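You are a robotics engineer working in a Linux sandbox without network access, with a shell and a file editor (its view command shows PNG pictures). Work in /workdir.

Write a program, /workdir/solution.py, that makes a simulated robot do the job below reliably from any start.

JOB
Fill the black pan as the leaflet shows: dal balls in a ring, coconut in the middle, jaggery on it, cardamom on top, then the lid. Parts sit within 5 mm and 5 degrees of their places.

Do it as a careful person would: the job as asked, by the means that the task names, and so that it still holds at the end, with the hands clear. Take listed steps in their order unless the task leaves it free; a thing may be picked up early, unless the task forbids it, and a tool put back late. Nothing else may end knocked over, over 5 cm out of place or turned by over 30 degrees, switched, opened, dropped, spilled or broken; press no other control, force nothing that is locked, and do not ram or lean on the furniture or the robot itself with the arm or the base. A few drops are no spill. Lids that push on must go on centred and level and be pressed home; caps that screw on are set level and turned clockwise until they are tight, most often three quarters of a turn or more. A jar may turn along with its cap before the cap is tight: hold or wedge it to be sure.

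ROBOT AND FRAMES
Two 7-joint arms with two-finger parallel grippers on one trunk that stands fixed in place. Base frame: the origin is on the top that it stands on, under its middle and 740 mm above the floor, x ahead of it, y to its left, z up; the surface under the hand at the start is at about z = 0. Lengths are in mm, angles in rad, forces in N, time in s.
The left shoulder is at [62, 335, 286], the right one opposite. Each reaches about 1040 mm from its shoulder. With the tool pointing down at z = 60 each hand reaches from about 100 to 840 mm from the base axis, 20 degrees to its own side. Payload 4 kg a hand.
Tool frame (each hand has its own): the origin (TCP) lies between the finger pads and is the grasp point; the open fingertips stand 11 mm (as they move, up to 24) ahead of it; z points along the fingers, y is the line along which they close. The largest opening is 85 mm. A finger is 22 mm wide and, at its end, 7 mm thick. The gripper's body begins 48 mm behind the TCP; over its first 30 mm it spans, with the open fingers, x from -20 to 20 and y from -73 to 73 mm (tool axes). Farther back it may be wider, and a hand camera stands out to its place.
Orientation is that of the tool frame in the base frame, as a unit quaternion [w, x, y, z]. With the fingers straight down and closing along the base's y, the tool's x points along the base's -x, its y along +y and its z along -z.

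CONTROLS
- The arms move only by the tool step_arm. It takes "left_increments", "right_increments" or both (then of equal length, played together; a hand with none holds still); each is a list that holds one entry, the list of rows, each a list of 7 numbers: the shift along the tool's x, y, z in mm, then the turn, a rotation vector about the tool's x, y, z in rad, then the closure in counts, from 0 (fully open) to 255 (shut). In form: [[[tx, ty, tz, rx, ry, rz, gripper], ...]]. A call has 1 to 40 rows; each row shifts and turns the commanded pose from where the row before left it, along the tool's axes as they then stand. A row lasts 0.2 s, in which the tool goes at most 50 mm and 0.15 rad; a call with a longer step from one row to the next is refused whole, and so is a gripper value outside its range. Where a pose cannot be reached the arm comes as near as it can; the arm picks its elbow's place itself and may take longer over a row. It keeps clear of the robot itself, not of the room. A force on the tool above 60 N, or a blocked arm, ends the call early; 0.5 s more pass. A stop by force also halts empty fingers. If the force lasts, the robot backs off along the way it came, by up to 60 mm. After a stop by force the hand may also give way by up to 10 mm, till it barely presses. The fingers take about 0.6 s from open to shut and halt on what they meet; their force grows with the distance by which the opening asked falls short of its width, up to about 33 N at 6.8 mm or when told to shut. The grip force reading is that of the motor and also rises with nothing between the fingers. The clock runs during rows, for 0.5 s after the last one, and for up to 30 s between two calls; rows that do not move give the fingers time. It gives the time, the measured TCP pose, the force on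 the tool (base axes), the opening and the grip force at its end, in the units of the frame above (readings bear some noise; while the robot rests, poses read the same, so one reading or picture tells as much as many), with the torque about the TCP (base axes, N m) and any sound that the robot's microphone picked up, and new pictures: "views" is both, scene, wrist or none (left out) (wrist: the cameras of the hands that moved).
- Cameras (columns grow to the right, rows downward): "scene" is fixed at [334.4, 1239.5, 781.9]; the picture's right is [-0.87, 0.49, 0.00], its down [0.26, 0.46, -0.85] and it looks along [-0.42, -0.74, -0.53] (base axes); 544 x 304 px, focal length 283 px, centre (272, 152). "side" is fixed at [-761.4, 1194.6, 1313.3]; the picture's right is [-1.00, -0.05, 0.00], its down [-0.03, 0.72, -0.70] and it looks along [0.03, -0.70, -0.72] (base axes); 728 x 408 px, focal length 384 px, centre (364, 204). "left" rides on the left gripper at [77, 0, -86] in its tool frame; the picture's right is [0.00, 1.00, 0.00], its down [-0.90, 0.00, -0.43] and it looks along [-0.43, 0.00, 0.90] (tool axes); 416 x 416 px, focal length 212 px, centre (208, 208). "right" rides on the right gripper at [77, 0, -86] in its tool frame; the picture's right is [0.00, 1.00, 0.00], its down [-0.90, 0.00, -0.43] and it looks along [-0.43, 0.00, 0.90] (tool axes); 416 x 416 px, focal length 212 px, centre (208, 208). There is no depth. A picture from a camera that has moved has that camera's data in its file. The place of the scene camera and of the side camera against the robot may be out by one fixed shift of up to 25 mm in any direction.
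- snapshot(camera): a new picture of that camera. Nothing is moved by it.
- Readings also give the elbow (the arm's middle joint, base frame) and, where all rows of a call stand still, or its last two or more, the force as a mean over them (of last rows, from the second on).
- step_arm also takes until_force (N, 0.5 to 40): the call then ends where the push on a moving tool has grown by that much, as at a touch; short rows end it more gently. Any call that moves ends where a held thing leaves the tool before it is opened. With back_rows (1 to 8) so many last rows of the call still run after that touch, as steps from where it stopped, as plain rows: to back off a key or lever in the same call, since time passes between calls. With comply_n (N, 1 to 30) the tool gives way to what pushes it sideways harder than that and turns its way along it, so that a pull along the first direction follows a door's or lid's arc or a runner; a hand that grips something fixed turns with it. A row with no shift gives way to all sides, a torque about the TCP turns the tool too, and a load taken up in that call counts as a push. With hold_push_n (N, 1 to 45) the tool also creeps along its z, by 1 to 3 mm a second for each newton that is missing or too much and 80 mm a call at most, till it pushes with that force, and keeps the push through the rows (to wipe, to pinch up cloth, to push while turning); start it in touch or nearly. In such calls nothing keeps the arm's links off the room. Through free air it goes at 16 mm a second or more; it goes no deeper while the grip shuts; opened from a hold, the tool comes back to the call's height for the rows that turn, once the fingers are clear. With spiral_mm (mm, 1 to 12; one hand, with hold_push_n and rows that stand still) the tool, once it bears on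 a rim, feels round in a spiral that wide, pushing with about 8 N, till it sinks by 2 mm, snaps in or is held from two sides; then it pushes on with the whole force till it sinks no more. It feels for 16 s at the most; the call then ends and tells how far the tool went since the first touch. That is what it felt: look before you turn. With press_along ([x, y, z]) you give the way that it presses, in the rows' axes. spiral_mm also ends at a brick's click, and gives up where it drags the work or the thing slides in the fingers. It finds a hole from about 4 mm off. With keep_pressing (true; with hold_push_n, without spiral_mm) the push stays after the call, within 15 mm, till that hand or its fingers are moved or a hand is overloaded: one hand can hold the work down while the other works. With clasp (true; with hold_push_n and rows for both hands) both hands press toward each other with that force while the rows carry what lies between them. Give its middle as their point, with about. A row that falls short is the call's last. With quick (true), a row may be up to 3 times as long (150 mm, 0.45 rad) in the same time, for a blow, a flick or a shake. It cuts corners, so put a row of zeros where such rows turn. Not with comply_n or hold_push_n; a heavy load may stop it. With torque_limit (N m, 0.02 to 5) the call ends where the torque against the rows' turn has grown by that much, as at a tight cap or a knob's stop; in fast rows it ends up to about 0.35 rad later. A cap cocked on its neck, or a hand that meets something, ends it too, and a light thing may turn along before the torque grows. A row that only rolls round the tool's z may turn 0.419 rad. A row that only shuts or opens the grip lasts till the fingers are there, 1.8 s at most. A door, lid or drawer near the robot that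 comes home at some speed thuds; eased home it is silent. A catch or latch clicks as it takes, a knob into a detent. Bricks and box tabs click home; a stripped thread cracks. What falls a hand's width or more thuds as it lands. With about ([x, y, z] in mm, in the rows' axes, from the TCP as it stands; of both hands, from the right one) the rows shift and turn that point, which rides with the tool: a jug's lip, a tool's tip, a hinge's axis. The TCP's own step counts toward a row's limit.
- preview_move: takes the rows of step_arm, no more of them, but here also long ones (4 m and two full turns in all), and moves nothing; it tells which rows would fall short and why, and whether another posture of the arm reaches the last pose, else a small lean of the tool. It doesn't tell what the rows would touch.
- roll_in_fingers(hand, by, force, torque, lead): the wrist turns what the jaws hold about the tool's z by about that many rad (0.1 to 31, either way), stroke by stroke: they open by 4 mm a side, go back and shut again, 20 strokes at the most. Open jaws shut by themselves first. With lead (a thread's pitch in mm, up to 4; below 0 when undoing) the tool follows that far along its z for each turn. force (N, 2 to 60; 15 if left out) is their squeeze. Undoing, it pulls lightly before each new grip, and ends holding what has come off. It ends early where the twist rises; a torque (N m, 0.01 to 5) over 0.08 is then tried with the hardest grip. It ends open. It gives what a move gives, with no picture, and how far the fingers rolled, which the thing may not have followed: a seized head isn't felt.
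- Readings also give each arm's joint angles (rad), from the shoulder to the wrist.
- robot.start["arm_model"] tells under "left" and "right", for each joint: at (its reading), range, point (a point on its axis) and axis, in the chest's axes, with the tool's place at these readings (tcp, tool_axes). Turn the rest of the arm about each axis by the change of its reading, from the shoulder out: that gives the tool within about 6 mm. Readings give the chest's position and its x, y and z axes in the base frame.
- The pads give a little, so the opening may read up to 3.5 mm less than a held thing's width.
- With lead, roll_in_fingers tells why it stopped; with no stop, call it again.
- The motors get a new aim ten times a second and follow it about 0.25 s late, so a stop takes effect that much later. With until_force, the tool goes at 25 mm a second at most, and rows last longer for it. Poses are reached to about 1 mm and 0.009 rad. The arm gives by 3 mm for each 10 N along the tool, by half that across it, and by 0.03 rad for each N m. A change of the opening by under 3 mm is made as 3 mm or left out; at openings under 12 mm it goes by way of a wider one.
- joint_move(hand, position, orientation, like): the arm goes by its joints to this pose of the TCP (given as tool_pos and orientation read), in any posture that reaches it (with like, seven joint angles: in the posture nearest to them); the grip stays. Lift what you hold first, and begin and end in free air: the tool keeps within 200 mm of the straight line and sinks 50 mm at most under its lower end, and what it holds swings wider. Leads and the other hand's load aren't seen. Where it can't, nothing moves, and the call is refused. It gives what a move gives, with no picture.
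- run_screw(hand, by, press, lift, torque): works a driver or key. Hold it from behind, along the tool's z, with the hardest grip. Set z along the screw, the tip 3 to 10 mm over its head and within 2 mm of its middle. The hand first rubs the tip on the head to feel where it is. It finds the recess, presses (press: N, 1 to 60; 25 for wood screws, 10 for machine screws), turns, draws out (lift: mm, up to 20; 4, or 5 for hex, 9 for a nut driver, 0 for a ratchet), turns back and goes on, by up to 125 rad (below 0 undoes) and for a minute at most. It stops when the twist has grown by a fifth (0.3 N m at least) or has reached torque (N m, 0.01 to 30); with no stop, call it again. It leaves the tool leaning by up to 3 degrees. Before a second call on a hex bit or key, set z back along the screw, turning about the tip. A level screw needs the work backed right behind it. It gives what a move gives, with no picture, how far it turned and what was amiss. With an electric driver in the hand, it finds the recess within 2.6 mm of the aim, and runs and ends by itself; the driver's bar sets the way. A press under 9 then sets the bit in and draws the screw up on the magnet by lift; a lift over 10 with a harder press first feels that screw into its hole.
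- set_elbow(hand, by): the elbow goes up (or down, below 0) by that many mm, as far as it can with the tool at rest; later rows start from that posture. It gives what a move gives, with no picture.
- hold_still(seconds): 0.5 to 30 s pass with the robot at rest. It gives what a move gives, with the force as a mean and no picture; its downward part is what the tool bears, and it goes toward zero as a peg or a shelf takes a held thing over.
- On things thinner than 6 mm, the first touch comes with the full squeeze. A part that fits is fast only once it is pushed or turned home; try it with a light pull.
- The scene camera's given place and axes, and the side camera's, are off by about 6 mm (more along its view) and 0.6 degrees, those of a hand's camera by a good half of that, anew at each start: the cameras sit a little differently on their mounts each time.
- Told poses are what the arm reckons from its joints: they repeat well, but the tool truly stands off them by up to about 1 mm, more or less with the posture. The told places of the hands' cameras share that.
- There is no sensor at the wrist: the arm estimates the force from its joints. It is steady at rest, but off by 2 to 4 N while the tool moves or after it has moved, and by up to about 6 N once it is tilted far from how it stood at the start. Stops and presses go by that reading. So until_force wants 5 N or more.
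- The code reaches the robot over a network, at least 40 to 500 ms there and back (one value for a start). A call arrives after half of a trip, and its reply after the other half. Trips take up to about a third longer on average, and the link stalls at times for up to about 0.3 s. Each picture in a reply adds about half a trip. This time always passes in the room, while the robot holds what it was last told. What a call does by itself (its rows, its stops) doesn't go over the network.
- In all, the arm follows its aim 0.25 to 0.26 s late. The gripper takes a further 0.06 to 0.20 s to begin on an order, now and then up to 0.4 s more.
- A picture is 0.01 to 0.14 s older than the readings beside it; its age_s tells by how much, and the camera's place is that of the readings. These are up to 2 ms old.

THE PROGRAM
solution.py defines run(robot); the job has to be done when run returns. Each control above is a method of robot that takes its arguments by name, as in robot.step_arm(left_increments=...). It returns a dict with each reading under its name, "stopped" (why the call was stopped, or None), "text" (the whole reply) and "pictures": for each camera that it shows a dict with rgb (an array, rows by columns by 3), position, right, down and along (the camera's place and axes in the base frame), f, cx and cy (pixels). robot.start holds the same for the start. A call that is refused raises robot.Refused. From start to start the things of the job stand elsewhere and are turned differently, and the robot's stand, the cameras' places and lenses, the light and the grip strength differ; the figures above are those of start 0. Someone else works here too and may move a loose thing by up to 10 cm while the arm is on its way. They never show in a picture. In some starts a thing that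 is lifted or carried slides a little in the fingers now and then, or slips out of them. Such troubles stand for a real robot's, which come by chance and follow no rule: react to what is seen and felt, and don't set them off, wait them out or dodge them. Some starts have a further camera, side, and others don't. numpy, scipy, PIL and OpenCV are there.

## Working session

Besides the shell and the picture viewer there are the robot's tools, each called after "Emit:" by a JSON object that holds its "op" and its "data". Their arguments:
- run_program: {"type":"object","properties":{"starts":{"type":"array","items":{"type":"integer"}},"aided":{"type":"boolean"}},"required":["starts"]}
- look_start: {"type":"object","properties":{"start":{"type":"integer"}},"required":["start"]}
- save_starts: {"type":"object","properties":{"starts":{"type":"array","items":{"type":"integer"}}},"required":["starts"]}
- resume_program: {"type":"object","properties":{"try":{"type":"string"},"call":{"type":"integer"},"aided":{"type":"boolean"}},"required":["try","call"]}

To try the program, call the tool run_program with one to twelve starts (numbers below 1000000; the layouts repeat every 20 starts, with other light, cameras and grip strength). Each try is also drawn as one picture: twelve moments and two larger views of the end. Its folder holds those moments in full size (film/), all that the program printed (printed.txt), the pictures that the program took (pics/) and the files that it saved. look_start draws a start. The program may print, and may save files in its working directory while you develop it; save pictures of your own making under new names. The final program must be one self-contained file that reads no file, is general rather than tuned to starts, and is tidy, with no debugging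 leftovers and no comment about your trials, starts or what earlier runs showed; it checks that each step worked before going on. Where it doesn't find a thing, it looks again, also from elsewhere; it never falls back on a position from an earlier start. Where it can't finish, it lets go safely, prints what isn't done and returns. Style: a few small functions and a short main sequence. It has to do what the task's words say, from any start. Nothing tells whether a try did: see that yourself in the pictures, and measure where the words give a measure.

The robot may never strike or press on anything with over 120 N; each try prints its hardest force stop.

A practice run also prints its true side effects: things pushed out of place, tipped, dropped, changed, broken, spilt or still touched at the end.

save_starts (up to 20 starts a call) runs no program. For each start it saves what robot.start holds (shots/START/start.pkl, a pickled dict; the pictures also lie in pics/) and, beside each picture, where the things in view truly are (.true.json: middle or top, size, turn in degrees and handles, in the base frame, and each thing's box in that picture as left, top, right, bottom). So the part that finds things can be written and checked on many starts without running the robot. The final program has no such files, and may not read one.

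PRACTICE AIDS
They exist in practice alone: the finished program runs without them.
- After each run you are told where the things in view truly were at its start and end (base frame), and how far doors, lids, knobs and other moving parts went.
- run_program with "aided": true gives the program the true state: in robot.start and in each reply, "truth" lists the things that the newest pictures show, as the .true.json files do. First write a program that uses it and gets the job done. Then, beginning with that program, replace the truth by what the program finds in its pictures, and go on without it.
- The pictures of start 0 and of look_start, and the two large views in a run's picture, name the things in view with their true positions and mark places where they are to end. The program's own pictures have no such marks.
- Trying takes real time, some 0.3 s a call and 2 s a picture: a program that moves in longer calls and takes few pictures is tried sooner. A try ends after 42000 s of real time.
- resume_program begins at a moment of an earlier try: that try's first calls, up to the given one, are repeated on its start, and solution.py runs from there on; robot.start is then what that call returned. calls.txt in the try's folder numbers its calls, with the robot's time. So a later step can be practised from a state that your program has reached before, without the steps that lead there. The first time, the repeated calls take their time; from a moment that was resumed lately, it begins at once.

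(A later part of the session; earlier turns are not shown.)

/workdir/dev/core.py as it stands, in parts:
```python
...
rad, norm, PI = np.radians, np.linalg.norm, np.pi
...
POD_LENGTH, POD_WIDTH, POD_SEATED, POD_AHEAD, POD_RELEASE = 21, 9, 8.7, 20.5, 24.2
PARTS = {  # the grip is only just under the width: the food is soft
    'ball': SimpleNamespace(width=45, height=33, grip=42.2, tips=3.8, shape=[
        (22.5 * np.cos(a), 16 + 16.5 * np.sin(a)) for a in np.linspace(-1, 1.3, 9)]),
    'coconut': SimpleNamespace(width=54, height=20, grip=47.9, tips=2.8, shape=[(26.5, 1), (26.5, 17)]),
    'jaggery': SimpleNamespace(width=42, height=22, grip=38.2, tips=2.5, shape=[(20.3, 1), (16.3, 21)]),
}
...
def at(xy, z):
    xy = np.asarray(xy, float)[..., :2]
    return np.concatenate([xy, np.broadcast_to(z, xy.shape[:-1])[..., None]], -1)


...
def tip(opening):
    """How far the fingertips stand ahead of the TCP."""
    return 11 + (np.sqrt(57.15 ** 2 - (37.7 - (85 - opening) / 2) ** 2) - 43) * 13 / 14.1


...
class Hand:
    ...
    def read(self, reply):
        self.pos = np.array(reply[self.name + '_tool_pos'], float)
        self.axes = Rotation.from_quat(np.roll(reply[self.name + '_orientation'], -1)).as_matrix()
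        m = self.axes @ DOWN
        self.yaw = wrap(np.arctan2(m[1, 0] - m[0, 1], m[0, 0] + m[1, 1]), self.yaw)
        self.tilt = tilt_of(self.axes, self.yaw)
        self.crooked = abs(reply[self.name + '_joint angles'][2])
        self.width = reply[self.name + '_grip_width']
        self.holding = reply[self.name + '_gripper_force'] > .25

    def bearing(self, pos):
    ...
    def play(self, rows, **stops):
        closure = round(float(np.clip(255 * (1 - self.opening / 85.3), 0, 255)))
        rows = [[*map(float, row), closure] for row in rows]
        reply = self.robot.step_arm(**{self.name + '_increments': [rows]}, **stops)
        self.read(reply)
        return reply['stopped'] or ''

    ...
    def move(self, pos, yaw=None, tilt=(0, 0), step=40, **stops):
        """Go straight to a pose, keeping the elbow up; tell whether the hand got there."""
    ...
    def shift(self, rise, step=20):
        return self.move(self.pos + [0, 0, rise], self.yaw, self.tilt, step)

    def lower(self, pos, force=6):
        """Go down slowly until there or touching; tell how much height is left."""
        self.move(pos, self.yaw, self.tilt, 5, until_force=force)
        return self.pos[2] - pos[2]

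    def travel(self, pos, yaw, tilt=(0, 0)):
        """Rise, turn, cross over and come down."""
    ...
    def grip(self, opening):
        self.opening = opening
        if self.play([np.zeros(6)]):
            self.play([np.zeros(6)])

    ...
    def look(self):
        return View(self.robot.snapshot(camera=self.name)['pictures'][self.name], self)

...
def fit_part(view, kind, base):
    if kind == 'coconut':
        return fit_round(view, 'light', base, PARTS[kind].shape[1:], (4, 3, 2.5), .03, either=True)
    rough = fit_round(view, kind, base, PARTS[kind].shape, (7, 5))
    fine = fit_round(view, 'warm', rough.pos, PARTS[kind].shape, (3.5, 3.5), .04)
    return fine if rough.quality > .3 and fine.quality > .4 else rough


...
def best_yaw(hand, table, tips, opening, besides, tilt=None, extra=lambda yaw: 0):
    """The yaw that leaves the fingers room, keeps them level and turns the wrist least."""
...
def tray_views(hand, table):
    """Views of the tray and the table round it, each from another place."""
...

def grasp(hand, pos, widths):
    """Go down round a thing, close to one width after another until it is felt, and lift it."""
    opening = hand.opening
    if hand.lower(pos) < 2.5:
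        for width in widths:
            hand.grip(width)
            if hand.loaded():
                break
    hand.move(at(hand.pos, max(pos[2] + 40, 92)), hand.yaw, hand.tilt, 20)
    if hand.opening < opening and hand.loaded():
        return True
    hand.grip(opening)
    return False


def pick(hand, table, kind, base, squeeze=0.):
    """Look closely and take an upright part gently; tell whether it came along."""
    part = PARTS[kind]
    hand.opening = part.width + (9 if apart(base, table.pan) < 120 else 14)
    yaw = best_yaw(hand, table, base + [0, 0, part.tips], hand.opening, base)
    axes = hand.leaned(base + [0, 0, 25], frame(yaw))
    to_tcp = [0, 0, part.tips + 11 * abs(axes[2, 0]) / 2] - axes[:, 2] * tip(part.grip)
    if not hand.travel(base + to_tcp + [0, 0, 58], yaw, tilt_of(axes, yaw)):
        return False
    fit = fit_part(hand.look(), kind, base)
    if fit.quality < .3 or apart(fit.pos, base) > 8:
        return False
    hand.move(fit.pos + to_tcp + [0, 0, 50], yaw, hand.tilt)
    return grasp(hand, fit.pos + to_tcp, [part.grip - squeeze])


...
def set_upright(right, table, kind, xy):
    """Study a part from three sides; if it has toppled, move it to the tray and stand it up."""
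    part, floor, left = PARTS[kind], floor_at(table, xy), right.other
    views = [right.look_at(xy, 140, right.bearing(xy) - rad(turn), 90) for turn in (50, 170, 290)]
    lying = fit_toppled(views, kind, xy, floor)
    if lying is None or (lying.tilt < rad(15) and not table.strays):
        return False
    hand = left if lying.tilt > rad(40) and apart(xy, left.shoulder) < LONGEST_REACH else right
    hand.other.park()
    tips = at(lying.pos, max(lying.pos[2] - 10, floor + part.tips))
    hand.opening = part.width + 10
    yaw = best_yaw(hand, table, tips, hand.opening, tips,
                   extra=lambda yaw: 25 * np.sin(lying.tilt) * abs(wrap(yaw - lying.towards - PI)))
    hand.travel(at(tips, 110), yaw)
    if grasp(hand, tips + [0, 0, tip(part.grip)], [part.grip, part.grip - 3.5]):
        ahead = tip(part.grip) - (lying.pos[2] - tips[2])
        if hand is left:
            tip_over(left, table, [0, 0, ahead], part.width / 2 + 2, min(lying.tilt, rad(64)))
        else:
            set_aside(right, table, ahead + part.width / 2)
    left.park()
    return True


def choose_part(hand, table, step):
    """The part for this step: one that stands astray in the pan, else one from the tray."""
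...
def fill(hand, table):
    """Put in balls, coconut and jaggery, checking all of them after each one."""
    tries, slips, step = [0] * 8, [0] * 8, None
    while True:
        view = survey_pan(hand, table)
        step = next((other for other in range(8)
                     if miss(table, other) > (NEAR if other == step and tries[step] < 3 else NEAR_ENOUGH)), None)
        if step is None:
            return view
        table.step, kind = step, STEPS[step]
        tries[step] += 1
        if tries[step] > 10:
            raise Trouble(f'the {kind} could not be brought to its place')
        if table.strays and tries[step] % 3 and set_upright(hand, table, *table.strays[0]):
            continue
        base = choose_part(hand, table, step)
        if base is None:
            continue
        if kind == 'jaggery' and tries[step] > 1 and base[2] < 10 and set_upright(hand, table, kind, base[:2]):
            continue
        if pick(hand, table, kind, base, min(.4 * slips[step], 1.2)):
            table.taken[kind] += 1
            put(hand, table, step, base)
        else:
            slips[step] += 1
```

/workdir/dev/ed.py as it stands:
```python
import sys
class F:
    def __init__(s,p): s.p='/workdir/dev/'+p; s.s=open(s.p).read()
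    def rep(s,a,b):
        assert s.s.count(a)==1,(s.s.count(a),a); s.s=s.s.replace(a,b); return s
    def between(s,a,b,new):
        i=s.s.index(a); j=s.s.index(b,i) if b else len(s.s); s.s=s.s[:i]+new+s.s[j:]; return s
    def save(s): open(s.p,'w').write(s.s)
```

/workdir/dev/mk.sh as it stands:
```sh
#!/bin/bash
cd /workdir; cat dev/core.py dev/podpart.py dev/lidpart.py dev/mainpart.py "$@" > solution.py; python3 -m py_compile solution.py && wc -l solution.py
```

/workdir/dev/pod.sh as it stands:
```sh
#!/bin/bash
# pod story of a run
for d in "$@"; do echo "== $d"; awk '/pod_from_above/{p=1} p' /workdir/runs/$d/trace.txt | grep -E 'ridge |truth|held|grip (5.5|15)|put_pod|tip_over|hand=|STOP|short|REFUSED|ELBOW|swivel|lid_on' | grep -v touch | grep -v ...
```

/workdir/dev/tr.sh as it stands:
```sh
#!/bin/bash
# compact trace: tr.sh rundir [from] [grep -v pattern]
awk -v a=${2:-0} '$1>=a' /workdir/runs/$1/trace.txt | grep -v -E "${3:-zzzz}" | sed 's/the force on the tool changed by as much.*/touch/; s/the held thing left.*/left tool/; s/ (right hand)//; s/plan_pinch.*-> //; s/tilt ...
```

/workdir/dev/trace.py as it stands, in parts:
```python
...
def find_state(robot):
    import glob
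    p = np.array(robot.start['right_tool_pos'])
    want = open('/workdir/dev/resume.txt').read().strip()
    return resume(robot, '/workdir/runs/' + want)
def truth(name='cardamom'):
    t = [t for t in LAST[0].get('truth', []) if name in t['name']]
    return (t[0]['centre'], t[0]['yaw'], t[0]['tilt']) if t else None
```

Emit:
{"op": "run_program", "data": {"starts": [1,4,18,16], "aided": true}}

```text
start 1: the program ran to its end; ended at 937 s after 428 calls; force stops 0; side effects: puran jaggery broken; picture: runs/031_start1/film.png
truly, at the start (base frame, mm): black puran pan middle [405.0, 175.0, 25.0], turned -90.0 degrees; dal ball middle [283.0, -60.0, 21.0], turned 90.0 degrees; dal ball middle [283.0, -135.0, 21.0], turned 140.0 degrees; dal ball middle [358.0, -60.0, 21.0], turned -170.0 degrees; dal ball middle [358.0, -135.0, 21.0], turned -120.0 degrees; dal ball middle [433.0, -60.0, 21.0], turned -70.0 degrees; dal ball middle [433.0, -135.0, 21.0], turned -20.0 degrees; coconut cake middle [423.0, -235.0, 14.0], turned 90.0 degrees; jaggery block middle [336.0, -212.0, 15.0], turned 90.0 degrees; large cardamom middle [475.0, -248.0, 16.0], turned 98.0 degrees; glass lid middle [359.0, 431.0, 34.0], turned -90.0 degrees; ingredient tray middle [358.0, -160.0, 9.0], turned -90.0 degrees; puran leaflet middle [645.0, 11.0, 133.0], turned -90.0 degrees; orange t-shirt middle [377.0, -468.0, 36.0], its own corners (two of the hem, then the upper outer ends) [[373.0, -389.0, 5.0], [381.0, -461.0, 5.0], [279.0, -517.0, 5.0], [454.0, -413.0, 5.0]], the middle of its top edge [355.0, -552.0, 9.0], 21% lying open; washing basket middle [368.0, -465.0, 40.0], turned -180.0 degrees
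truly, at the end (base frame, mm): black puran pan middle [327.0, 192.0, 25.0], turned -89.0 degrees; dal ball middle [353.0, 193.0, 22.0], turned 121.0 degrees; dal ball middle [234.0, 120.0, 22.0], turned -161.0 degrees; dal ball middle [291.0, 227.0, 22.0], turned 145.0 degrees; dal ball middle [294.0, 86.0, 22.0], turned -172.0 degrees; dal ball middle [232.0, 189.0, 22.0], turned -94.0 degrees; dal ball middle [352.0, 122.0, 22.0], turned -30.0 degrees; coconut cake middle [291.0, 157.0, 15.0], turned 140.0 degrees; jaggery block middle [290.0, 156.0, 36.0], turned 133.0 degrees; glass lid middle [295.0, 156.0, 76.0], turned -90.0 degrees; orange t-shirt middle [377.0, -468.0, 36.0], its own corners (two of the hem, then the upper outer ends) [[373.0, -389.0, 5.0], [381.0, -461.0, 5.0], [279.0, -517.0, 5.0], [454.0, -413.0, 5.0]], the middle of its top edge [355.0, -552.0, 9.0], 21% lying open; washing basket middle [368.0, -465.0, 40.0], turned -180.0 degrees; red napkin middle [393.0, 679.0, 15.0], its own corners [[360.0, 650.0, 1.0], [303.0, 709.0, 7.0], [362.0, 740.0, 3.0], [485.0, 583.0, 1.0]], 33% lying open

start 4: the program ran to its end; ended at 578 s after 321 calls; force stops 0; side effects: none; picture: runs/031_start4/film.png
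truly, at the start (base frame, mm): black puran pan middle [358.0, 113.0, 25.0], turned -90.0 degrees; dal ball middle [226.0, -115.0, 21.0], turned 90.0 degrees; dal ball middle [225.0, -190.0, 21.0], turned 140.0 degrees; dal ball middle [301.0, -115.0, 21.0], turned -170.0 degrees; dal ball middle [300.0, -190.0, 21.0], turned -120.0 degrees; dal ball middle [376.0, -116.0, 21.0], turned -70.0 degrees; dal ball middle [375.0, -191.0, 21.0], turned -20.0 degrees; coconut cake middle [365.0, -291.0, 14.0], turned 90.0 degrees; jaggery block middle [278.0, -267.0, 15.0], turned 90.0 degrees; large cardamom middle [324.0, -372.0, 9.0], turned 2.0 degrees; glass lid middle [315.0, 368.0, 34.0], turned -90.0 degrees; puran leaflet middle [596.0, -54.0, 133.0], turned -90.0 degrees; ingredient tray middle [300.0, -215.0, 9.0], turned -90.0 degrees; orange t-shirt middle [328.0, -518.0, 36.0], its own corners (two of the hem, then the upper outer ends) [[323.0, -439.0, 5.0], [331.0, -511.0, 5.0], [229.0, -567.0, 5.0], [404.0, -463.0, 5.0]], the middle of its top edge [305.0, -602.0, 9.0], 21% lying open; washing basket middle [318.0, -515.0, 40.0], turned -180.0 degrees
truly, at the end (base frame, mm): black puran pan middle [358.0, 113.0, 25.0], turned -90.0 degrees; dal ball middle [382.0, 112.0, 22.0], turned 122.0 degrees; dal ball middle [262.0, 44.0, 22.0], turned 160.0 degrees; dal ball middle [323.0, 148.0, 22.0], turned 149.0 degrees; dal ball middle [323.0, 10.0, 22.0], turned -168.0 degrees; dal ball middle [263.0, 114.0, 22.0], turned -98.0 degrees; dal ball middle [383.0, 44.0, 22.0], turned -17.0 degrees; coconut cake middle [322.0, 77.0, 15.0], turned 138.0 degrees; jaggery block middle [323.0, 78.0, 36.0], turned 130.0 degrees; glass lid middle [322.0, 77.0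, 76.0], turned -90.0 degrees; orange t-shirt middle [328.0, -518.0, 36.0], its own corners (two of the hem, then the upper outer ends) [[323.0, -439.0, 5.0], [331.0, -511.0, 5.0], [229.0, -567.0, 5.0], [404.0, -463.0, 5.0]], the middle of its top edge [305.0, -602.0, 9.0], 21% lying open; washing basket middle [318.0, -515.0, 40.0], turned -180.0 degrees; red napkin middle [343.0, 629.0, 15.0], its own corners [[310.0, 600.0, 1.0], [253.0, 659.0, 7.0], [312.0, 690.0, 3.0], [435.0, 533.0, 1.0]], 33% lying open

start 18: the program ran to its end; ended at 710 s after 363 calls; force stops 0; side effects: none; picture: runs/031_start18/film.png
truly, at the start (base frame, mm): black puran pan middle [409.0, 74.0, 25.0], turned -90.0 degrees; dal ball middle [283.0, -160.0, 21.0], turned 90.0 degrees; dal ball middle [283.0, -235.0, 21.0], turned 140.0 degrees; dal ball middle [358.0, -160.0, 21.0], turned -170.0 degrees; dal ball middle [358.0, -235.0, 21.0], turned -120.0 degrees; dal ball middle [433.0, -160.0, 21.0], turned -70.0 degrees; dal ball middle [433.0, -235.0, 21.0], turned -20.0 degrees; coconut cake middle [423.0, -335.0, 14.0], turned 90.0 degrees; jaggery block middle [336.0, -312.0, 15.0], turned 90.0 degrees; large cardamom middle [414.0, -397.0, 9.0], turned 164.0 degrees; glass lid middle [366.0, 330.0, 34.0], turned -90.0 degrees; ingredient tray middle [358.0, -260.0, 9.0], turned -90.0 degrees; puran leaflet middle [648.0, -92.0, 133.0], turned -90.0 degrees; orange t-shirt middle [378.0, -568.0, 36.0], its own corners (two of the hem, then the upper outer ends) [[373.0, -489.0, 5.0], [381.0, -561.0, 5.0], [279.0, -617.0, 5.0], [454.0, -513.0, 5.0]], the middle of its top edge [355.0, -652.0, 9.0], 21% lying open; washing basket middle [368.0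, -565.0, 40.0], turned -180.0 degrees
truly, at the end (base frame, mm): black puran pan middle [409.0, 74.0, 25.0], turned -90.0 degrees; dal ball middle [433.0, 74.0, 22.0], turned 154.0 degrees; dal ball middle [314.0, 6.0, 22.0], turned -161.0 degrees; dal ball middle [375.0, 110.0, 22.0], turned 147.0 degrees; dal ball middle [372.0, -31.0, 22.0], turned -165.0 degrees; dal ball middle [315.0, 75.0, 22.0], turned -56.0 degrees; dal ball middle [431.0, 6.0, 22.0], turned -23.0 degrees; coconut cake middle [373.0, 40.0, 15.0], turned 130.0 degrees; jaggery block middle [372.0, 41.0, 36.0], turned 136.0 degrees; glass lid middle [373.0, 40.0, 76.0], turned -89.0 degrees; orange t-shirt middle [378.0, -568.0, 36.0], its own corners (two of the hem, then the upper outer ends) [[373.0, -489.0, 5.0], [381.0, -561.0, 5.0], [279.0, -617.0, 5.0], [454.0, -513.0, 5.0]], the middle of its top edge [355.0, -652.0, 9.0], 21% lying open; washing basket middle [368.0, -565.0, 40.0], turned -180.0 degrees; red napkin middle [393.0, 579.0, 15.0], its own corners [[360.0, 550.0, 1.0], [303.0, 609.0, 7.0], [362.0, 640.0, 3.0], [485.0, 483.0, 1.0]], 33% lying open; ingredient tray middle [358.0, -260.0, 9.0], turned -90.0 degrees

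start 16: the program ran to its end; ended at 866 s after 408 calls; force stops 0; side effects: none; picture: runs/031_start16/film.png
truly, at the start (base frame, mm): black puran pan middle [338.0, 203.0, 25.0], turned -91.0 degrees; dal ball middle [233.0, -60.0, 21.0], turned 90.0 degrees; dal ball middle [233.0, -135.0, 21.0], turned 140.0 degrees; dal ball middle [308.0, -60.0, 21.0], turned -170.0 degrees; dal ball middle [308.0, -135.0, 21.0], turned -120.0 degrees; dal ball middle [383.0, -60.0, 21.0], turned -70.0 degrees; dal ball middle [383.0, -135.0, 21.0], turned -20.0 degrees; coconut cake middle [373.0, -235.0, 14.0], turned 90.0 degrees; jaggery block middle [286.0, -212.0, 15.0], turned 90.0 degrees; large cardamom middle [251.0, -321.0, 4.0], turned 73.0 degrees; glass lid middle [298.0, 459.0, 34.0], turned -91.0 degrees; puran leaflet middle [574.0, 33.0, 133.0], turned -91.0 degrees; ingredient tray middle [308.0, -160.0, 9.0], turned -90.0 degrees
truly, at the end (base frame, mm): black puran pan middle [338.0, 203.0, 25.0], turned -91.0 degrees; dal ball middle [304.0, 238.0, 22.0], turned -1.0 degrees; dal ball middle [361.0, 133.0, 22.0], turned 138.0 degrees; dal ball middle [244.0, 204.0, 22.0], turned -146.0 degrees; dal ball middle [302.0, 101.0, 22.0], turned -178.0 degrees; dal ball middle [362.0, 203.0, 22.0], turned -50.0 degrees; dal ball middle [242.0, 134.0, 22.0], turned 38.0 degrees; coconut cake middle [302.0, 170.0, 15.0], turned 107.0 degrees; jaggery block middle [301.0, 168.0, 36.0], turned 127.0 degrees; glass lid middle [305.0, 168.0, 76.0], turned -91.0 degrees; orange t-shirt middle [327.0, -468.0, 36.0], its own corners (two of the hem, then the upper outer ends) [[323.0, -389.0, 5.0], [331.0, -461.0, 5.0], [229.0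, -517.0, 5.0], [404.0, -413.0, 5.0]], the middle of its top edge [305.0, -552.0, 9.0], 21% lying open; washing basket middle [318.0, -465.0, 40.0], turned 180.0 degrees; red napkin middle [343.0, 679.0, 15.0], its own corners [[310.0, 649.0, 1.0], [253.0, 709.0, 7.0], [312.0, 740.0, 3.0], [435.0, 583.0, 1.0]], 33% lying open
truly, parts that move: poli box back wall turns from 90 (shut) to 0 (open) degrees: -0 at the start, -0 to -0 on the way, -0 at the end; poli box lid turns from 90 (shut) to 0 (open) degrees: 0 at the start, 0 to 0 on the way, 0 at the end; poli box right lid wing turns from 90 (shut) to 0 (open) degrees: 0 at the start, 0 to 0 on the way, 0 at the end; poli box left lid wing turns from 90 (shut) to 0 (open) degrees: 0 at the start, 0 to 0 on the way, 0 at the end; poli box right side turns from 90 (shut) to 0 (open) degrees: 0 at the start, 0 to 0 on the way, 0 at the end; poli box inner wall turns from 90 (shut) to 0 (open) degrees: 0 at the start, 0 to 0 on the way, 0 at the end; poli box front wall turns from 90 (shut) to 0 (open) degrees: -0 at the start, -0 to -0 on the way, -0 at the end; poli box lid flap turns from 90 (shut) to 0 (open) degrees: 0 at the start, 0 to 0 on the way, 0 at the end
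```

```bash
cd /workdir && grep -H SCORE runs/031*/trace.txt | cut -c6-; dev/pod.sh 031_start1 031_start4 031_start18 031_start16; dev/tr.sh 031_start1 0 'elbow|choose' | grep -n -i -E -A3 -B3 "jaggery|38.2" | cut -c1-120 | head -30
```

```text
031_start1/trace.txt:SCORE balls 1.6 1.7 0.9 1.0 1.4 1.3 z22 t0 | coc 1.7 z15 t0 | jag 2.6 z36 t0 | car 2.1 z51 t0 y0 | lid 2.4 z76 t0 y-1
031_start16/trace.txt:SCORE balls 1.2 0.6 0.8 1.2 1.6 0.5 z22 t0 | coc 1.4 z15 t0 | jag 1.5 z36 t0 | car 2.1 z51 t0 y0 | lid 2.7 z76 t0 y0
031_start18/trace.txt:SCORE balls 0.9 2.2 1.7 1.5 2.2 3.1 z22 t0 | coc 1.4 z15 t0 | jag 2.8 z36 t0 | car 3.2 z51 t0 y0 | lid 1.4 z76 t0 y1
031_start4/trace.txt:SCORE balls 0.9 1.0 1.5 1.3 1.0 0.6 z22 t0 | coc 1.4 z15 t0 | jag 0.0 z36 t0 | car 1.4 z51 t0 y-1 | lid 1.4 z76 t0 y0
== 031_start1
truth ([467, -248, 10], 98, 32)|plan R [ 468.4 -249. 13.2] op17 F c16|grip 5.50 4.40 0.10
truth ([465, -249, 8], 97, 0)|plan R [ 456.9 -249.7 3.4] op17 F c7|grip 5.50 8.00 33.60|grip 15.60 15.20 0.10
truth ([397, -48, 8], -171, 0)|plan R [397.5 -48.8 3.4] op17 T c0|grip 5.50 7.60 10.40|held ([418, -117, 136], 180, 43)|ridge 0.00 0.00 49.96 7.60|grip 15 14.80 0.10|put_pod (R T) -> True
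truth ([291, 155, 51], -89, 0)|lid_on_pan (L T) -> <pos=[294.1 156.4 42.5] grown=-0.46 quality=0.78>|
== 031_start4
truth ([324, -373, 8], 3, 40)|plan R [ 324.1 -379.9 -0.8] op17 F c11|grip 5.50 8.40 6.60
truth ([341, -97, 8], 7, 0)|plan R [341.8 -96.3 3.4] op17 T c0|grip 5.50 8.40 14.40|held ([362, -172, 135], 0, 43)|ridge 0.01 -0.01 50.16 8.40|grip 15 14.30 0.00|put_pod (R T) -> True
truth ([324, 77, 51], 89, 0)|lid_on_pan (L T) -> <pos=[322.5 77.8 42.5] grown=-1.19 quality=0.73>|
== 031_start18
truth ([414, -397, 9], 164, 22)|plan R [ 413.6 -391.4 3.4] op17 F c9|grip 5.50 8.60 19.20
truth ([394, -161, 8], 179, 0)|plan R [ 395. -160.9 3.4] op17 T c0|grip 5.50 8.60 18.00|held ([419, -217, 135], 177, 43)|ridge 0.06 0.00 50.00 8.60|grip 15 14.40 0.00|put_pod (R T) -> True
truth ([373, 42, 51], -90, 0)|short L [376.8 41.4 109.5] [-0.4 -0.5 7.8] {'until_force': 6}|lid_on_pan (L T) -> <pos=[376.6 40.9 42.5] grown=-0.58 quality=0.78>|lid_on_pan (L T) -> <pos=[373.1 40.5 42.5] grown=-0.49 quality=0.77>|
== 031_start16
truth ([251, -321, 4], 73, 114)|plan L [ 252.5 -322.4 -0.8] op28 F c21|grip 15 19.60 7.90
truth ([350, -52, 8], -133, 114)|plan R [351. -52.9 3.4] op17 T c0|grip 5.50 9.50 7.30
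truth ([351, -48, 8], -166, 114)|plan R [352.1 -48.3 3.4] op17 T c0|grip 5.50 8.80 13.90|held ([369, -116, 137], 91, 90)|ridge 0.30 0.15 53.20 8.00
truth ([345, -53, 8], -8, 114)|grip 15 20.10 11.20|tip_over
truth ([349, -242, 8], -63, 0)|plan R [ 350.4 -243.2 3.4] op17 T c0|grip 5.50 8.80 6.40
truth ([347, -52, 8], 14, 0)|plan R [349. -52.6 3.4] op17 T c0|grip 5.50 8.30 13.70|held ([368, -115, 137], 1, 42)|ridge -0.04 -0.01 57.20 8.30|grip 15 14.50 0.00|put_pod (R T) -> True
truth ([301, 167, 51], 89, 0)|lid_on_pan (L T) -> <pos=[304.8 167.1 42.5] grown=-0.56 quality=0.73>|
37-216 grip 60 60.00 0.10 [291.2 157.3 29.6] 0 j3 0.08
38-217 put (R T 6 [ 422.4 -235.3 4.2])
39-220 pan [292.2 156.6] 46.23 off [ 1.8 0.4 1.5 1.3 1.8 2. 1.4 99. ]
40:230 grip 38.20 38.00 22.70 [ 336.3 -212.7 30.1] -42 j3 0.14
41-231 STOP 1: left tool
42-235 grip 56 55.60 0.00 [ 336.2 -213.3 91.8] -42 j3 0.23
43:235 pick (R T jaggery [ 336. -213. 4.2] 0.00) -> False
44-238 pan [292. 156.2] 46.23 off [ 1.9 0.4 1.4 1.2 1.7 1.9 1.5 99. ]
45:252 fit_toppled (jaggery [ 335.4 -213.8] 4.20) -> <pos=[ 334.9 -213.4 17.3] tilt=0.15 towards=-1.43>
46-259 grip 37.80 38.00 0.10 [ 335.2 -212.5 29.8] -42 j3 -0.05
47-265 grip 56 55.60 0.10 [ 335.1 -212.5 92.2] -42 j3 -0.06
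48:265 pick (R T jaggery [ 335.4 -213.8 4.2] 0.40) -> False
49-268 pan [292.4 156.3] 46.26 off [ 1.8 0.5 1.3 1.2 1.8 2. 1.6 99. ]
50:281 fit_toppled (jaggery [ 334.9 -214.3] 4.20) -> <pos=[ 334.5 -214. 16.4] tilt=0.09 towards=-1.18>
51-288 grip 37.40 38.00 0.30 [ 335.2 -214.8 29.2] -42 j3 -0.04
52-292 grip 56 55.60 0.10 [ 334.6 -214.5 92.2] -42 j3 -0.08
53:292 pick (R T jaggery [ 334.9 -214.3 4.2] 0.80) -> False
54-296 pan [292.4 156.4] 46.25 off [ 1.8 0.4 1.5 1.3 1.9 2.1 1.4 99. ]
55:309 fit_toppled (jaggery [ 333.9 -215.4] 4.20) -> <pos=[ 333.6 -215.2 16.7] tilt=0.11 towards=-1.36>
56-316 grip 37.00 37.20 1.80 [ 335.6 -215.5 29.5] -42 j3 -0.04
57:317 pick (R T jaggery [ 333.9 -215.4 4.2] 1.20) -> True
58-321 grip 48 48.00 0.00 [292.2 156.1 51.1] -1 j3 -0.21
59-322 put (R T 7 [ 333.9 -215.4 4.2])
60-325 pan [292.2 156.4] 46.29 off [1.9 0.5 1.3 1.2 1.8 2.1 1.7 2.6]
```

```bash
cd /workdir && python3 - <<'EOF'
import glob,re
for kind,pat in (('jaggery',r'3[6-8]\.\d+'),('coconut',r'4[6-8]\.\d+'),('ball',r'4[0-2]\.\d+')):
    rows=[]
    for f in sorted(glob.glob('runs/*/trace.txt')):
        L=open(f).read().split('\n')
        for i,l in enumerate(L):
            m=re.search(r'grip ('+pat+r') (\S+) (\S+) \[\s*(\S+)\s+(\S+)\s+(\S+?)\s*\] (\S+)',l)
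            if m:
                res=next((x for x in L[i:i+8] if 'pick (' in x),'')
                if kind in res: rows.append((int(m[7])%180,m[1],m[2],m[3],m[6],res[-5:].strip()[0],f[5:8]+'_'+f.split('start')[1].split('/')[0]))
    if kind=='ball':
        import numpy as np
        F=np.array([float(r[3]) for r in rows]); print(kind,len(F),np.percentile(F,[10,50,90,100]),sum(r[5]=='F' for r in rows))
    else:
        print(kind); print('; '.join(' '.join(map(str,r)) for r in sorted(rows)))
EOF
```

```text
Traceback (most recent call last):
  File "<stdin>", line 10, in <module>
ValueError: invalid literal for int() with base 10: '-81.56'
```

```bash
cd /workdir && cat > dev/grips.py <<'EOF'
import glob,re,sys
import numpy as np
for kind,pat in (('jaggery',r'3[6-9]\.?\d*'),('coconut',r'4[6-9]\.?\d*'),('ball',r'4[0-3]\.?\d*')):
    rows=[]
    for f in sorted(glob.glob('runs/%s*/trace.txt'%(sys.argv[1] if len(sys.argv)>1 else ''))):
        L=open(f).read().split('\n')
        for i,l in enumerate(L):
            m=re.search(r'grip ('+pat+r') (\S+) (\S+) \[\s*(\S+)\s+(\S+)\s+(\S+?)\s*\] (\S+)',l)
            if m:
                res=next((x for x in L[i:i+7] if 'pick (' in x or 'put (' in x),'')
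                if kind in res and 'pick' in res: rows.append((round(float(m[7]))%180,float(m[1]),float(m[2]),float(m[3]),m[6],res[-5:].strip()[0],f[6:8]+'_'+f.split('start')[1].split('/')[0]))
    if kind=='ball':
        F=np.array([r[3] for r in rows]); print(kind,len(F),np.percentile(F,[10,50,90,100]),'failed',sum(r[5]=='F' for r in rows))
    else:
        print(kind); print('; '.join(' '.join(map(str,r)) for r in sorted(rows)))
EOF
python3 dev/grips.py
```

```text
jaggery
98 38.2 39.2 2.6 29.3 T 30_13; 98 38.2 39.7 3.1 28.1 T 24_33; 118 38.2 38.8 3.3 30.3 T 28_2; 119 38.2 38.6 1.6 29.8 T 31_18; 127 38.2 39.2 2.6 49.7 T 30_13; 129 38.2 38.8 1.6 28.9 T 30_10; 129 38.2 38.8 2.2 30. T 28_10; 131 38.2 39.5 2.5 28.7 T 31_4; 138 37.0 37.2 1.8 29.5 T 31_1; 138 37.4 38.0 0.3 29.2 F 31_1; 138 37.8 38.0 0.1 29.8 F 31_1; 138 38.2 38.0 22.7 30.1 F 31_1; 142 38.2 38.9 12.6 29.4 T 24_36; 142 38.2 40.0 2.4 28.8 T 31_16
coconut
89 47.9 48.8 1.0 28.1 T 30_13; 89 47.9 49.6 2.7 28.4 T 24_33; 94 49.8 49.2 6.9 28.4 F 23_14; 129 47.9 48.4 2.8 28.8 T 31_1; 132 47.9 48.4 2.4 28.8 T 28_10; 132 47.9 48.4 2.8 27.3 T 31_4; 132 47.9 48.8 2.4 28.9 T 31_16; 132 47.9 48.8 3.1 28.2 T 30_10; 132 47.9 49.0 3.0 27.9 T 24_36; 134 47.9 48.8 1.7 27.5 T 31_18; 134 47.9 49.3 2.2 28. T 28_2; 135 49.4 49.6 2.1 29.1 T 23_14; 147 47.9 49.6 2.5 29. T 24_33
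ball 80 [ 2.09  3.    4.41 21.7 ] failed 4
```

```bash
cd /workdir && grep -h -E "grip 42.20 \S+ ([6-9]|[12][0-9])\." runs/*/trace.txt | cut -c1-70; grep -h -E "grip 42.20" runs/03*/trace.txt | awk '{print $4"/"$5}' | tr '\n' ' '; ls runs/031_start1/*.pkl | tr '\n' ' ' | sed 's/runs.031_start1.state//g'; cat > dev/tail_j.py <<'EOF'


def dev_run(robot):
    left, right, table = find_state(robot)
    h = right
    base = choose_part(h, table, 7); part = PARTS['jaggery']
    for yd in (-42, -62, -87, -110, -132):
        yaw = rad(yd); h.opening = 56
        h.travel(base + [0, 0, 85], yaw)
        fit = fit_part(h.look(), 'jaggery', base); base = fit.pos
        t0 = truth('jagg')
        h.lower(base + [0, 0, 2.5 + tip(38.2)])
        out = []
        for ask in np.arange(41.2, 37.7, -.335):
            h.opening = ask; rs = []
            for k in range(3):
                h.play([np.zeros(6)]); rs.append((h.width, LAST[0]['right_gripper_force']))
            out.append('%.1f:%.1f/%s' % (ask, rs[-1][0], ','.join('%.1f' % r[1] for r in rs)))
            h.opening = 50; h.play([np.zeros(6)])
            if rs[-1][1] > 2.4: break
        h.look()
        print(yd, t0, 'z', h.pos[2], ' '.join(out), truth('jagg')[1])
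        h.shift(60)
EOF
echo 031_start1/state220.pkl > dev/resume.txt; dev/mk.sh dev/trace.py dev/tail_j.py
```

```text
83   grip 42.20 43.20 6.40 [282.3 -60.5  31.1] -5 j3 0.04
130   grip 42.20 43.70 7.20 [ 228.3 -187.5   29.8] 15 j3 -0.02
44.00/3.50 43.60/3.20 43.60/3.10 43.20/2.80 43.20/3.10 43.60/3.70 44.00/3.00 43.50/2.30 44.00/2.30 44.00/2.90 44.00/2.40 44.00/2.60 43.20/6.40 43.60/3.90 43.60/4.30 43.60/4.40 43.60/3.90 43.20/4.90 44.00/2.50 44.00/1.70 44.00/2.00 44.00/1.60 44.00/2.60 44.00/2.40 43.70/4.40 43.70/4.60 43.70/3.60 43.30/4.00 43.70/5.00 44.10/2.80 43.30/4.50 44.00/2.50 44.00/3.30 44.00/2.90 43.70/7.20 44.00/1.90 43.10/3.80 117.pkl 139.pkl 159.pkl 182.pkl 201.pkl 220.pkl 238.pkl 268.pkl 296.pkl 325.pkl 347.pkl 370.pkl 402.pkl 73.pkl 93.pkl 1171 solution.py
```

Emit:
{"op": "resume_program", "data": {"try": "031_start1", "call": 220, "aided": true}}

```text
start 1: the program ran to its end; ended at 784 s after 231 calls; force stops 0; side effects: none; picture: runs/032_start1/film.png
truly, at the start (base frame, mm): black puran pan middle [405.0, 175.0, 25.0], turned -90.0 degrees; dal ball middle [283.0, -60.0, 21.0], turned 90.0 degrees; dal ball middle [283.0, -135.0, 21.0], turned 140.0 degrees; dal ball middle [358.0, -60.0, 21.0], turned -170.0 degrees; dal ball middle [358.0, -135.0, 21.0], turned -120.0 degrees; dal ball middle [433.0, -60.0, 21.0], turned -70.0 degrees; dal ball middle [433.0, -135.0, 21.0], turned -20.0 degrees; coconut cake middle [423.0, -235.0, 14.0], turned 90.0 degrees; jaggery block middle [336.0, -212.0, 15.0], turned 90.0 degrees; large cardamom middle [475.0, -248.0, 16.0], turned 98.0 degrees; glass lid middle [359.0, 431.0, 34.0], turned -90.0 degrees; ingredient tray middle [358.0, -160.0, 9.0], turned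 -90.0 degrees; puran leaflet middle [645.0, 11.0, 133.0], turned -90.0 degrees; orange t-shirt middle [377.0, -468.0, 36.0], its own corners (two of the hem, then the upper outer ends) [[373.0, -389.0, 5.0], [381.0, -461.0, 5.0], [279.0, -517.0, 5.0], [454.0, -413.0, 5.0]], the middle of its top edge [355.0, -552.0, 9.0], 21% lying open; washing basket middle [368.0, -465.0, 40.0], turned -180.0 degrees
truly, at the end (base frame, mm): black puran pan middle [327.0, 193.0, 25.0], turned -89.0 degrees; dal ball middle [353.0, 193.0, 22.0], turned 121.0 degrees; dal ball middle [234.0, 120.0, 22.0], turned -161.0 degrees; dal ball middle [291.0, 227.0, 22.0], turned 145.0 degrees; dal ball middle [294.0, 86.0, 22.0], turned -172.0 degrees; dal ball middle [232.0, 189.0, 22.0], turned -94.0 degrees; dal ball middle [352.0, 122.0, 22.0], turned -30.0 degrees; coconut cake middle [291.0, 157.0, 15.0], turned 140.0 degrees; jaggery block middle [332.0, -213.0, 15.0], turned 91.0 degrees; large cardamom middle [466.0, -249.0, 10.0], turned 93.0 degrees; glass lid middle [359.0, 431.0, 34.0], turned -90.0 degrees; ingredient tray middle [358.0, -160.0, 9.0], turned -90.0 degrees; washing basket middle [368.0, -465.0, 40.0], turned -180.0 degrees; orange t-shirt middle [377.0, -468.0, 36.0], its own corners (two of the hem, then the upper outer ends) [[373.0, -389.0, 5.0], [381.0, -461.0, 5.0], [279.0, -517.0, 5.0], [454.0, -413.0, 5.0]], the middle of its top edge [355.0, -552.0, 9.0], 21% lying open; red napkin middle [393.0, 679.0, 15.0], its own corners [[360.0, 650.0, 1.0], [303.0, 709.0, 7.0], [362.0, 740.0, 3.0], [485.0, 583.0, 1.0]], 33% lying open; puran leaflet middle [645.0, 11.0, 133.0], turned -90.0 degrees
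-42 ([336.0, -212.0, 15.0], 90.0, 0) z 28.7 41.2:41.2/0.0,0.0,0.1 40.9:41.2/0.1,0.1,0.1 40.5:40.4/1.0,1.2,0.9 40.2:40.4/0.2,0.2,0.9 39.9:40.0/1.3,1.7,1.9 39.5:40.4/0.8,0.9,0.9 39.2:39.6/1.6,2.1,1.9 38.9:39.6/3.0,3.1,2.8 91.0
-62 ([335.0, -213.0, 15.0], 91.0, 0) z 29.5 41.2:41.2/0.2,0.1,0.1 40.9:40.4/0.1,0.1,0.1 40.5:40.4/0.1,0.1,0.0 40.2:40.4/0.1,0.1,0.0 39.9:40.4/0.0,0.0,0.2 39.5:39.6/1.7,1.6,1.3 39.2:40.0/1.1,0.4,0.9 38.9:39.2/1.7,1.5,1.6 38.5:39.2/3.2,2.6,3.7 91.0
-87 ([334.0, -213.0, 15.0], 91.0, 0) z 29.4 41.2:40.8/0.1,0.0,0.1 40.9:40.8/0.1,0.0,0.1 40.5:40.8/0.1,0.0,0.0 40.2:40.0/0.8,0.3,1.6 39.9:40.4/0.6,0.5,0.3 39.5:40.0/1.6,1.4,1.3 39.2:40.0/1.3,1.4,0.8 38.9:38.4/0.2,0.2,0.4 38.5:38.4/0.8,0.3,0.1 38.2:38.4/0.9,0.5,1.0 37.8:38.0/1.7,1.7,2.0 91.0
-110 ([333.0, -213.0, 15.0], 91.0, 0) z 29.4 41.2:40.8/0.1,0.0,0.1 40.9:40.8/0.1,0.1,0.0 40.5:40.8/0.0,0.1,0.1 40.2:40.0/0.1,0.0,0.2 39.9:40.0/0.0,0.2,0.0 39.5:40.0/0.1,0.1,0.2 39.2:38.8/0.2,0.2,0.0 38.9:38.8/0.0,0.1,0.0 38.5:38.8/0.1,0.1,0.1 38.2:38.4/1.3,1.7,1.5 37.8:38.4/1.6,1.1,1.2 91.0
-132 ([333.0, -213.0, 15.0], 91.0, 0) z 28.4 41.2:41.6/0.1,0.0,0.0 40.9:40.4/0.1,0.1,0.0 40.5:40.4/0.1,0.0,0.0 40.2:40.4/0.0,0.0,0.0 39.9:39.2/0.0,0.0,0.1 39.5:39.2/0.0,0.1,0.1 39.2:39.2/0.1,0.1,0.0 38.9:38.8/1.0,1.6,1.2 38.5:39.2/1.4,1.4,1.0 38.2:38.8/1.9,2.0,2.3 37.8:38.4/3.4,2.9,3.3 91.0
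```

```bash
cd /workdir && cat > dev/tail_j.py <<'EOF'


def dev_run(robot):
    left, right, table = find_state(robot)
    h = right
    next(tray_views(h, table))
    balls = [p for k, p in table.loose if k == 'ball']
    jag = [p for k, p in table.loose if k == 'jaggery'][0]
    jobs = [('ball', balls[0], 59, [42.2]), ('ball', balls[1], 59, [46, 42.2]), ('ball', balls[2], 59, [43.2]), ('ball', balls[3], 59, [46.6, 43.2]),
            ('jaggery', jag, 56, [42.6, 39.2]), ('jaggery', jag, 56, [42, 38.2]), ('jaggery', jag, 56, [38.2])]
    for kind, base, op, seq in jobs:
        part = PARTS[kind]; h.opening = op
        yaw = best_yaw(h, table, base + [0, 0, part.tips], op, base) if kind == 'ball' else rad(-42)
        h.travel(base + [0, 0, 85], yaw)
        base = fit_part(h.look(), kind, base).pos
        h.lower(base + [0, 0, part.tips + tip(part.grip)])
        out = []
        for k in range(16):
            for ask in seq:
                h.opening = ask; h.play([np.zeros(6)])
            out.append('%.1f/%.1f' % (h.width, LAST[0]['right_gripper_force']))
            h.opening = op; h.play([np.zeros(6)])
        print(kind, seq, 'z', h.pos[2], ' '.join(out))
        h.shift(60)
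EOF
echo 031_start1/state73.pkl > dev/resume.txt; dev/mk.sh dev/trace.py dev/tail_j.py
```

```text
1172 solution.py
```

Emit:
{"op": "resume_program", "data": {"try": "031_start1", "call": 73, "aided": true}}

```text
start 1: the program ran to its end; ended at 666 s after 323 calls; force stops 0; side effects: none; picture: runs/033_start1/film.png
truly, at the start (base frame, mm): black puran pan middle [405.0, 175.0, 25.0], turned -90.0 degrees; dal ball middle [283.0, -60.0, 21.0], turned 90.0 degrees; dal ball middle [283.0, -135.0, 21.0], turned 140.0 degrees; dal ball middle [358.0, -60.0, 21.0], turned -170.0 degrees; dal ball middle [358.0, -135.0, 21.0], turned -120.0 degrees; dal ball middle [433.0, -60.0, 21.0], turned -70.0 degrees; dal ball middle [433.0, -135.0, 21.0], turned -20.0 degrees; coconut cake middle [423.0, -235.0, 14.0], turned 90.0 degrees; jaggery block middle [336.0, -212.0, 15.0], turned 90.0 degrees; large cardamom middle [475.0, -248.0, 16.0], turned 98.0 degrees; glass lid middle [359.0, 431.0, 34.0], turned -90.0 degrees; ingredient tray middle [358.0, -160.0, 9.0], turned -90.0 degrees; puran leaflet middle [645.0, 11.0, 133.0], turned -90.0 degrees; orange t-shirt middle [377.0, -468.0, 36.0], its own corners (two of the hem, then the upper outer ends) [[373.0, -389.0, 5.0], [381.0, -461.0, 5.0], [279.0, -517.0, 5.0], [454.0, -413.0, 5.0]], the middle of its top edge [355.0, -552.0, 9.0], 21% lying open; washing basket middle [368.0, -465.0, 40.0], turned -180.0 degrees
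truly, at the end (base frame, mm): black puran pan middle [327.0, 193.0, 25.0], turned -89.0 degrees; dal ball middle [283.0, -60.0, 21.0], turned 91.0 degrees; dal ball middle [283.0, -136.0, 21.0], turned 140.0 degrees; dal ball middle [357.0, -59.0, 21.0], turned -170.0 degrees; dal ball middle [358.0, -134.0, 21.0], turned -120.0 degrees; dal ball middle [433.0, -60.0, 21.0], turned -70.0 degrees; dal ball middle [433.0, -135.0, 21.0], turned -20.0 degrees; coconut cake middle [423.0, -235.0, 14.0], turned 90.0 degrees; jaggery block middle [334.0, -214.0, 15.0], turned 93.0 degrees; large cardamom middle [466.0, -249.0, 10.0], turned 93.0 degrees; glass lid middle [359.0, 431.0, 34.0], turned -90.0 degrees; ingredient tray middle [358.0, -160.0, 9.0], turned -90.0 degrees; washing basket middle [368.0, -465.0, 40.0], turned -180.0 degrees; orange t-shirt middle [377.0, -468.0, 36.0], its own corners (two of the hem, then the upper outer ends) [[373.0, -389.0, 5.0], [381.0, -461.0, 5.0], [279.0, -517.0, 5.0], [454.0, -413.0, 5.0]], the middle of its top edge [355.0, -552.0, 9.0], 21% lying open; red napkin middle [393.0, 679.0, 15.0], its own corners [[360.0, 650.0, 1.0], [303.0, 709.0, 7.0], [362.0, 740.0, 3.0], [485.0, 583.0, 1.0]], 33% lying open; puran leaflet middle [645.0, 11.0, 133.0], turned -90.0 degrees
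ball [42.2] z 29.9 43.2/5.7 42.0/0.6 42.4/1.0 42.4/0.6 42.4/0.4 42.4/0.1 42.4/0.4 42.4/0.2 42.4/0.2 42.4/0.2 42.4/0.1 42.4/0.2 42.4/0.1 42.4/0.1 42.4/0.1 42.4/0.0
ball [46, 42.2] z 30.4 43.2/6.0 43.2/5.5 43.2/5.5 43.2/5.0 43.2/6.4 43.6/3.7 43.6/4.4 43.6/3.9 43.6/4.3 43.6/4.1 43.6/3.8 43.6/4.3 43.6/4.5 43.6/4.0 43.6/4.0 43.6/4.1
ball [43.2] z 29.8 44.0/3.2 44.0/1.6 44.0/2.4 43.2/5.0 43.2/5.1 43.2/5.7 43.2/5.4 43.2/6.0 43.2/5.1 43.2/5.8 44.4/2.0 44.0/2.6 43.2/6.2 43.2/5.8 43.2/5.4 44.0/2.2
ball [46.6, 43.2] z 29.8 44.0/2.8 43.2/5.7 43.2/5.3 43.2/5.9 43.2/5.8 43.2/4.7 43.2/5.4 43.2/5.0 44.0/1.9 44.0/2.7 43.2/4.9 43.2/4.9 44.0/1.6 43.2/4.7 44.0/1.6 44.0/2.9
jaggery [42.6, 39.2] z 28.6 38.8/5.9 40.0/1.8 39.6/2.5 38.8/5.7 39.6/1.8 39.6/2.5 39.6/1.6 39.6/2.9 39.6/1.7 39.6/2.9 39.6/1.4 39.6/2.8 39.6/1.5 39.6/2.9 39.6/1.4 39.6/2.5
jaggery [42, 38.2] z 29.6 38.8/5.5 39.2/3.1 39.2/4.0 39.2/3.6 39.2/4.4 38.8/5.8 39.2/3.1 39.2/3.7 39.2/4.1 38.8/3.8 37.6/26.7 38.0/1.4 38.4/1.5 38.4/0.4 38.4/0.1 38.4/0.0
jaggery [38.2] z 27.9 38.8/0.7 38.4/1.6 38.4/0.7 38.8/0.9 38.4/1.9 38.4/1.7 38.8/1.0 38.8/0.9 38.4/2.3 38.4/1.4 38.8/1.2 38.4/2.2 38.4/1.1 38.8/1.2 38.8/1.0 38.4/1.7
```

```bash
cd /workdir && cat > /tmp/e4.py <<'EOF'
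import sys; sys.path.insert(0,'/workdir/dev')
from ed import F
f=F('core.py')
f.rep("PARTS = {  # the grip is only just under the width: the food is soft","PARTS = {  # grip: the opening at which the pads begin to touch; tips: their height over the part's base")
f.rep("grip=42.2","grip=43.9").rep("grip=47.9","grip=50.3").rep("grip=38.2","grip=40.2")
f.rep("        self.holding = reply[self.name + '_gripper_force'] > .25\n","        self.squeeze = reply[self.name + '_gripper_force']\n        self.holding = self.squeeze > .25\n")
f.between("def grasp(","    hand.move(at(hand.pos, max(pos[2] + 40, 92))",'''def grasp(hand, pos, widths, squeeze=1.2):
    """Go down round a thing, close to one width after another until it is felt, and lift it.

    The food is soft and the jaws may drive right to the width asked, so the widths creep up on it.
    Small changes of the opening are not obeyed, so each one is reached from a wider one.
    """
    opening = hand.opening
    if hand.lower(pos) < 2.5:
        for width in widths:
            hand.grip(width)
            if hand.squeeze > squeeze or width == widths[-1]:
                break
            hand.grip(width + 4)
''')
f.rep("def pick(hand, table, kind, base, squeeze=0.):","def pick(hand, table, kind, base, squeeze):")
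f.rep("[part.grip - squeeze])","part.grip - np.arange(0, 5, .5), squeeze)")
f.rep("[part.grip, part.grip - 3.5]):","np.arange(part.width, part.grip - 6, -.5), 1.8):")
f.rep("min(.4 * slips[step], 1.2))","min(1.2 + .4 * slips[step], 2.4))")
f.save()
EOF
python3 /tmp/e4.py && dev/mk.sh dev/trace.py
cat > dev/grips.py <<'EOF'
import glob,re,sys
for d in sys.argv[1:]:
    seq=[];out=[]
    for l in open(f'/workdir/runs/{d}/trace.txt'):
        m=re.search(r'grip (\S+) (\S+) (\S+) ',l)
        if m: seq.append(tuple(map(float,m.groups())))
        elif 'left the tool' in l: out.append('LEFT')
        elif 'pick (' in l:
            c=[s for i,s in enumerate(seq) if 30<s[0]<51 and (i==0 or s[0]<seq[i-1][0])]
            out.append(l.split()[4][0]+('%.1f/%.1f'%(c[-1][0],c[-1][2]) if c else '-')+('' if 'True' in l else 'F')); seq=[]
        elif 'put (' in l: seq=[]
        elif 'fit_toppled' in l: out.append('TOP')
    print(d,' '.join(out))
EOF
cat > dev/sum.sh <<'EOF'
#!/bin/bash
cd /workdir/runs; for d in $1_*; do python3 ../dev/grips.py $d; grep -h SCORE $d/trace.txt | sed 's/ z22 t0//; s/ z15 t0//; s/ z36 t0//; s/ z51 t0//; s/ z76 t0//; s/SCORE//'; grep -E "ELBOW|REFUSED|blocked|limit" $d/trace.txt | head -3 | cut -c1-120; done
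EOF
chmod +x dev/sum.sh
```

```text
1154 solution.py
```

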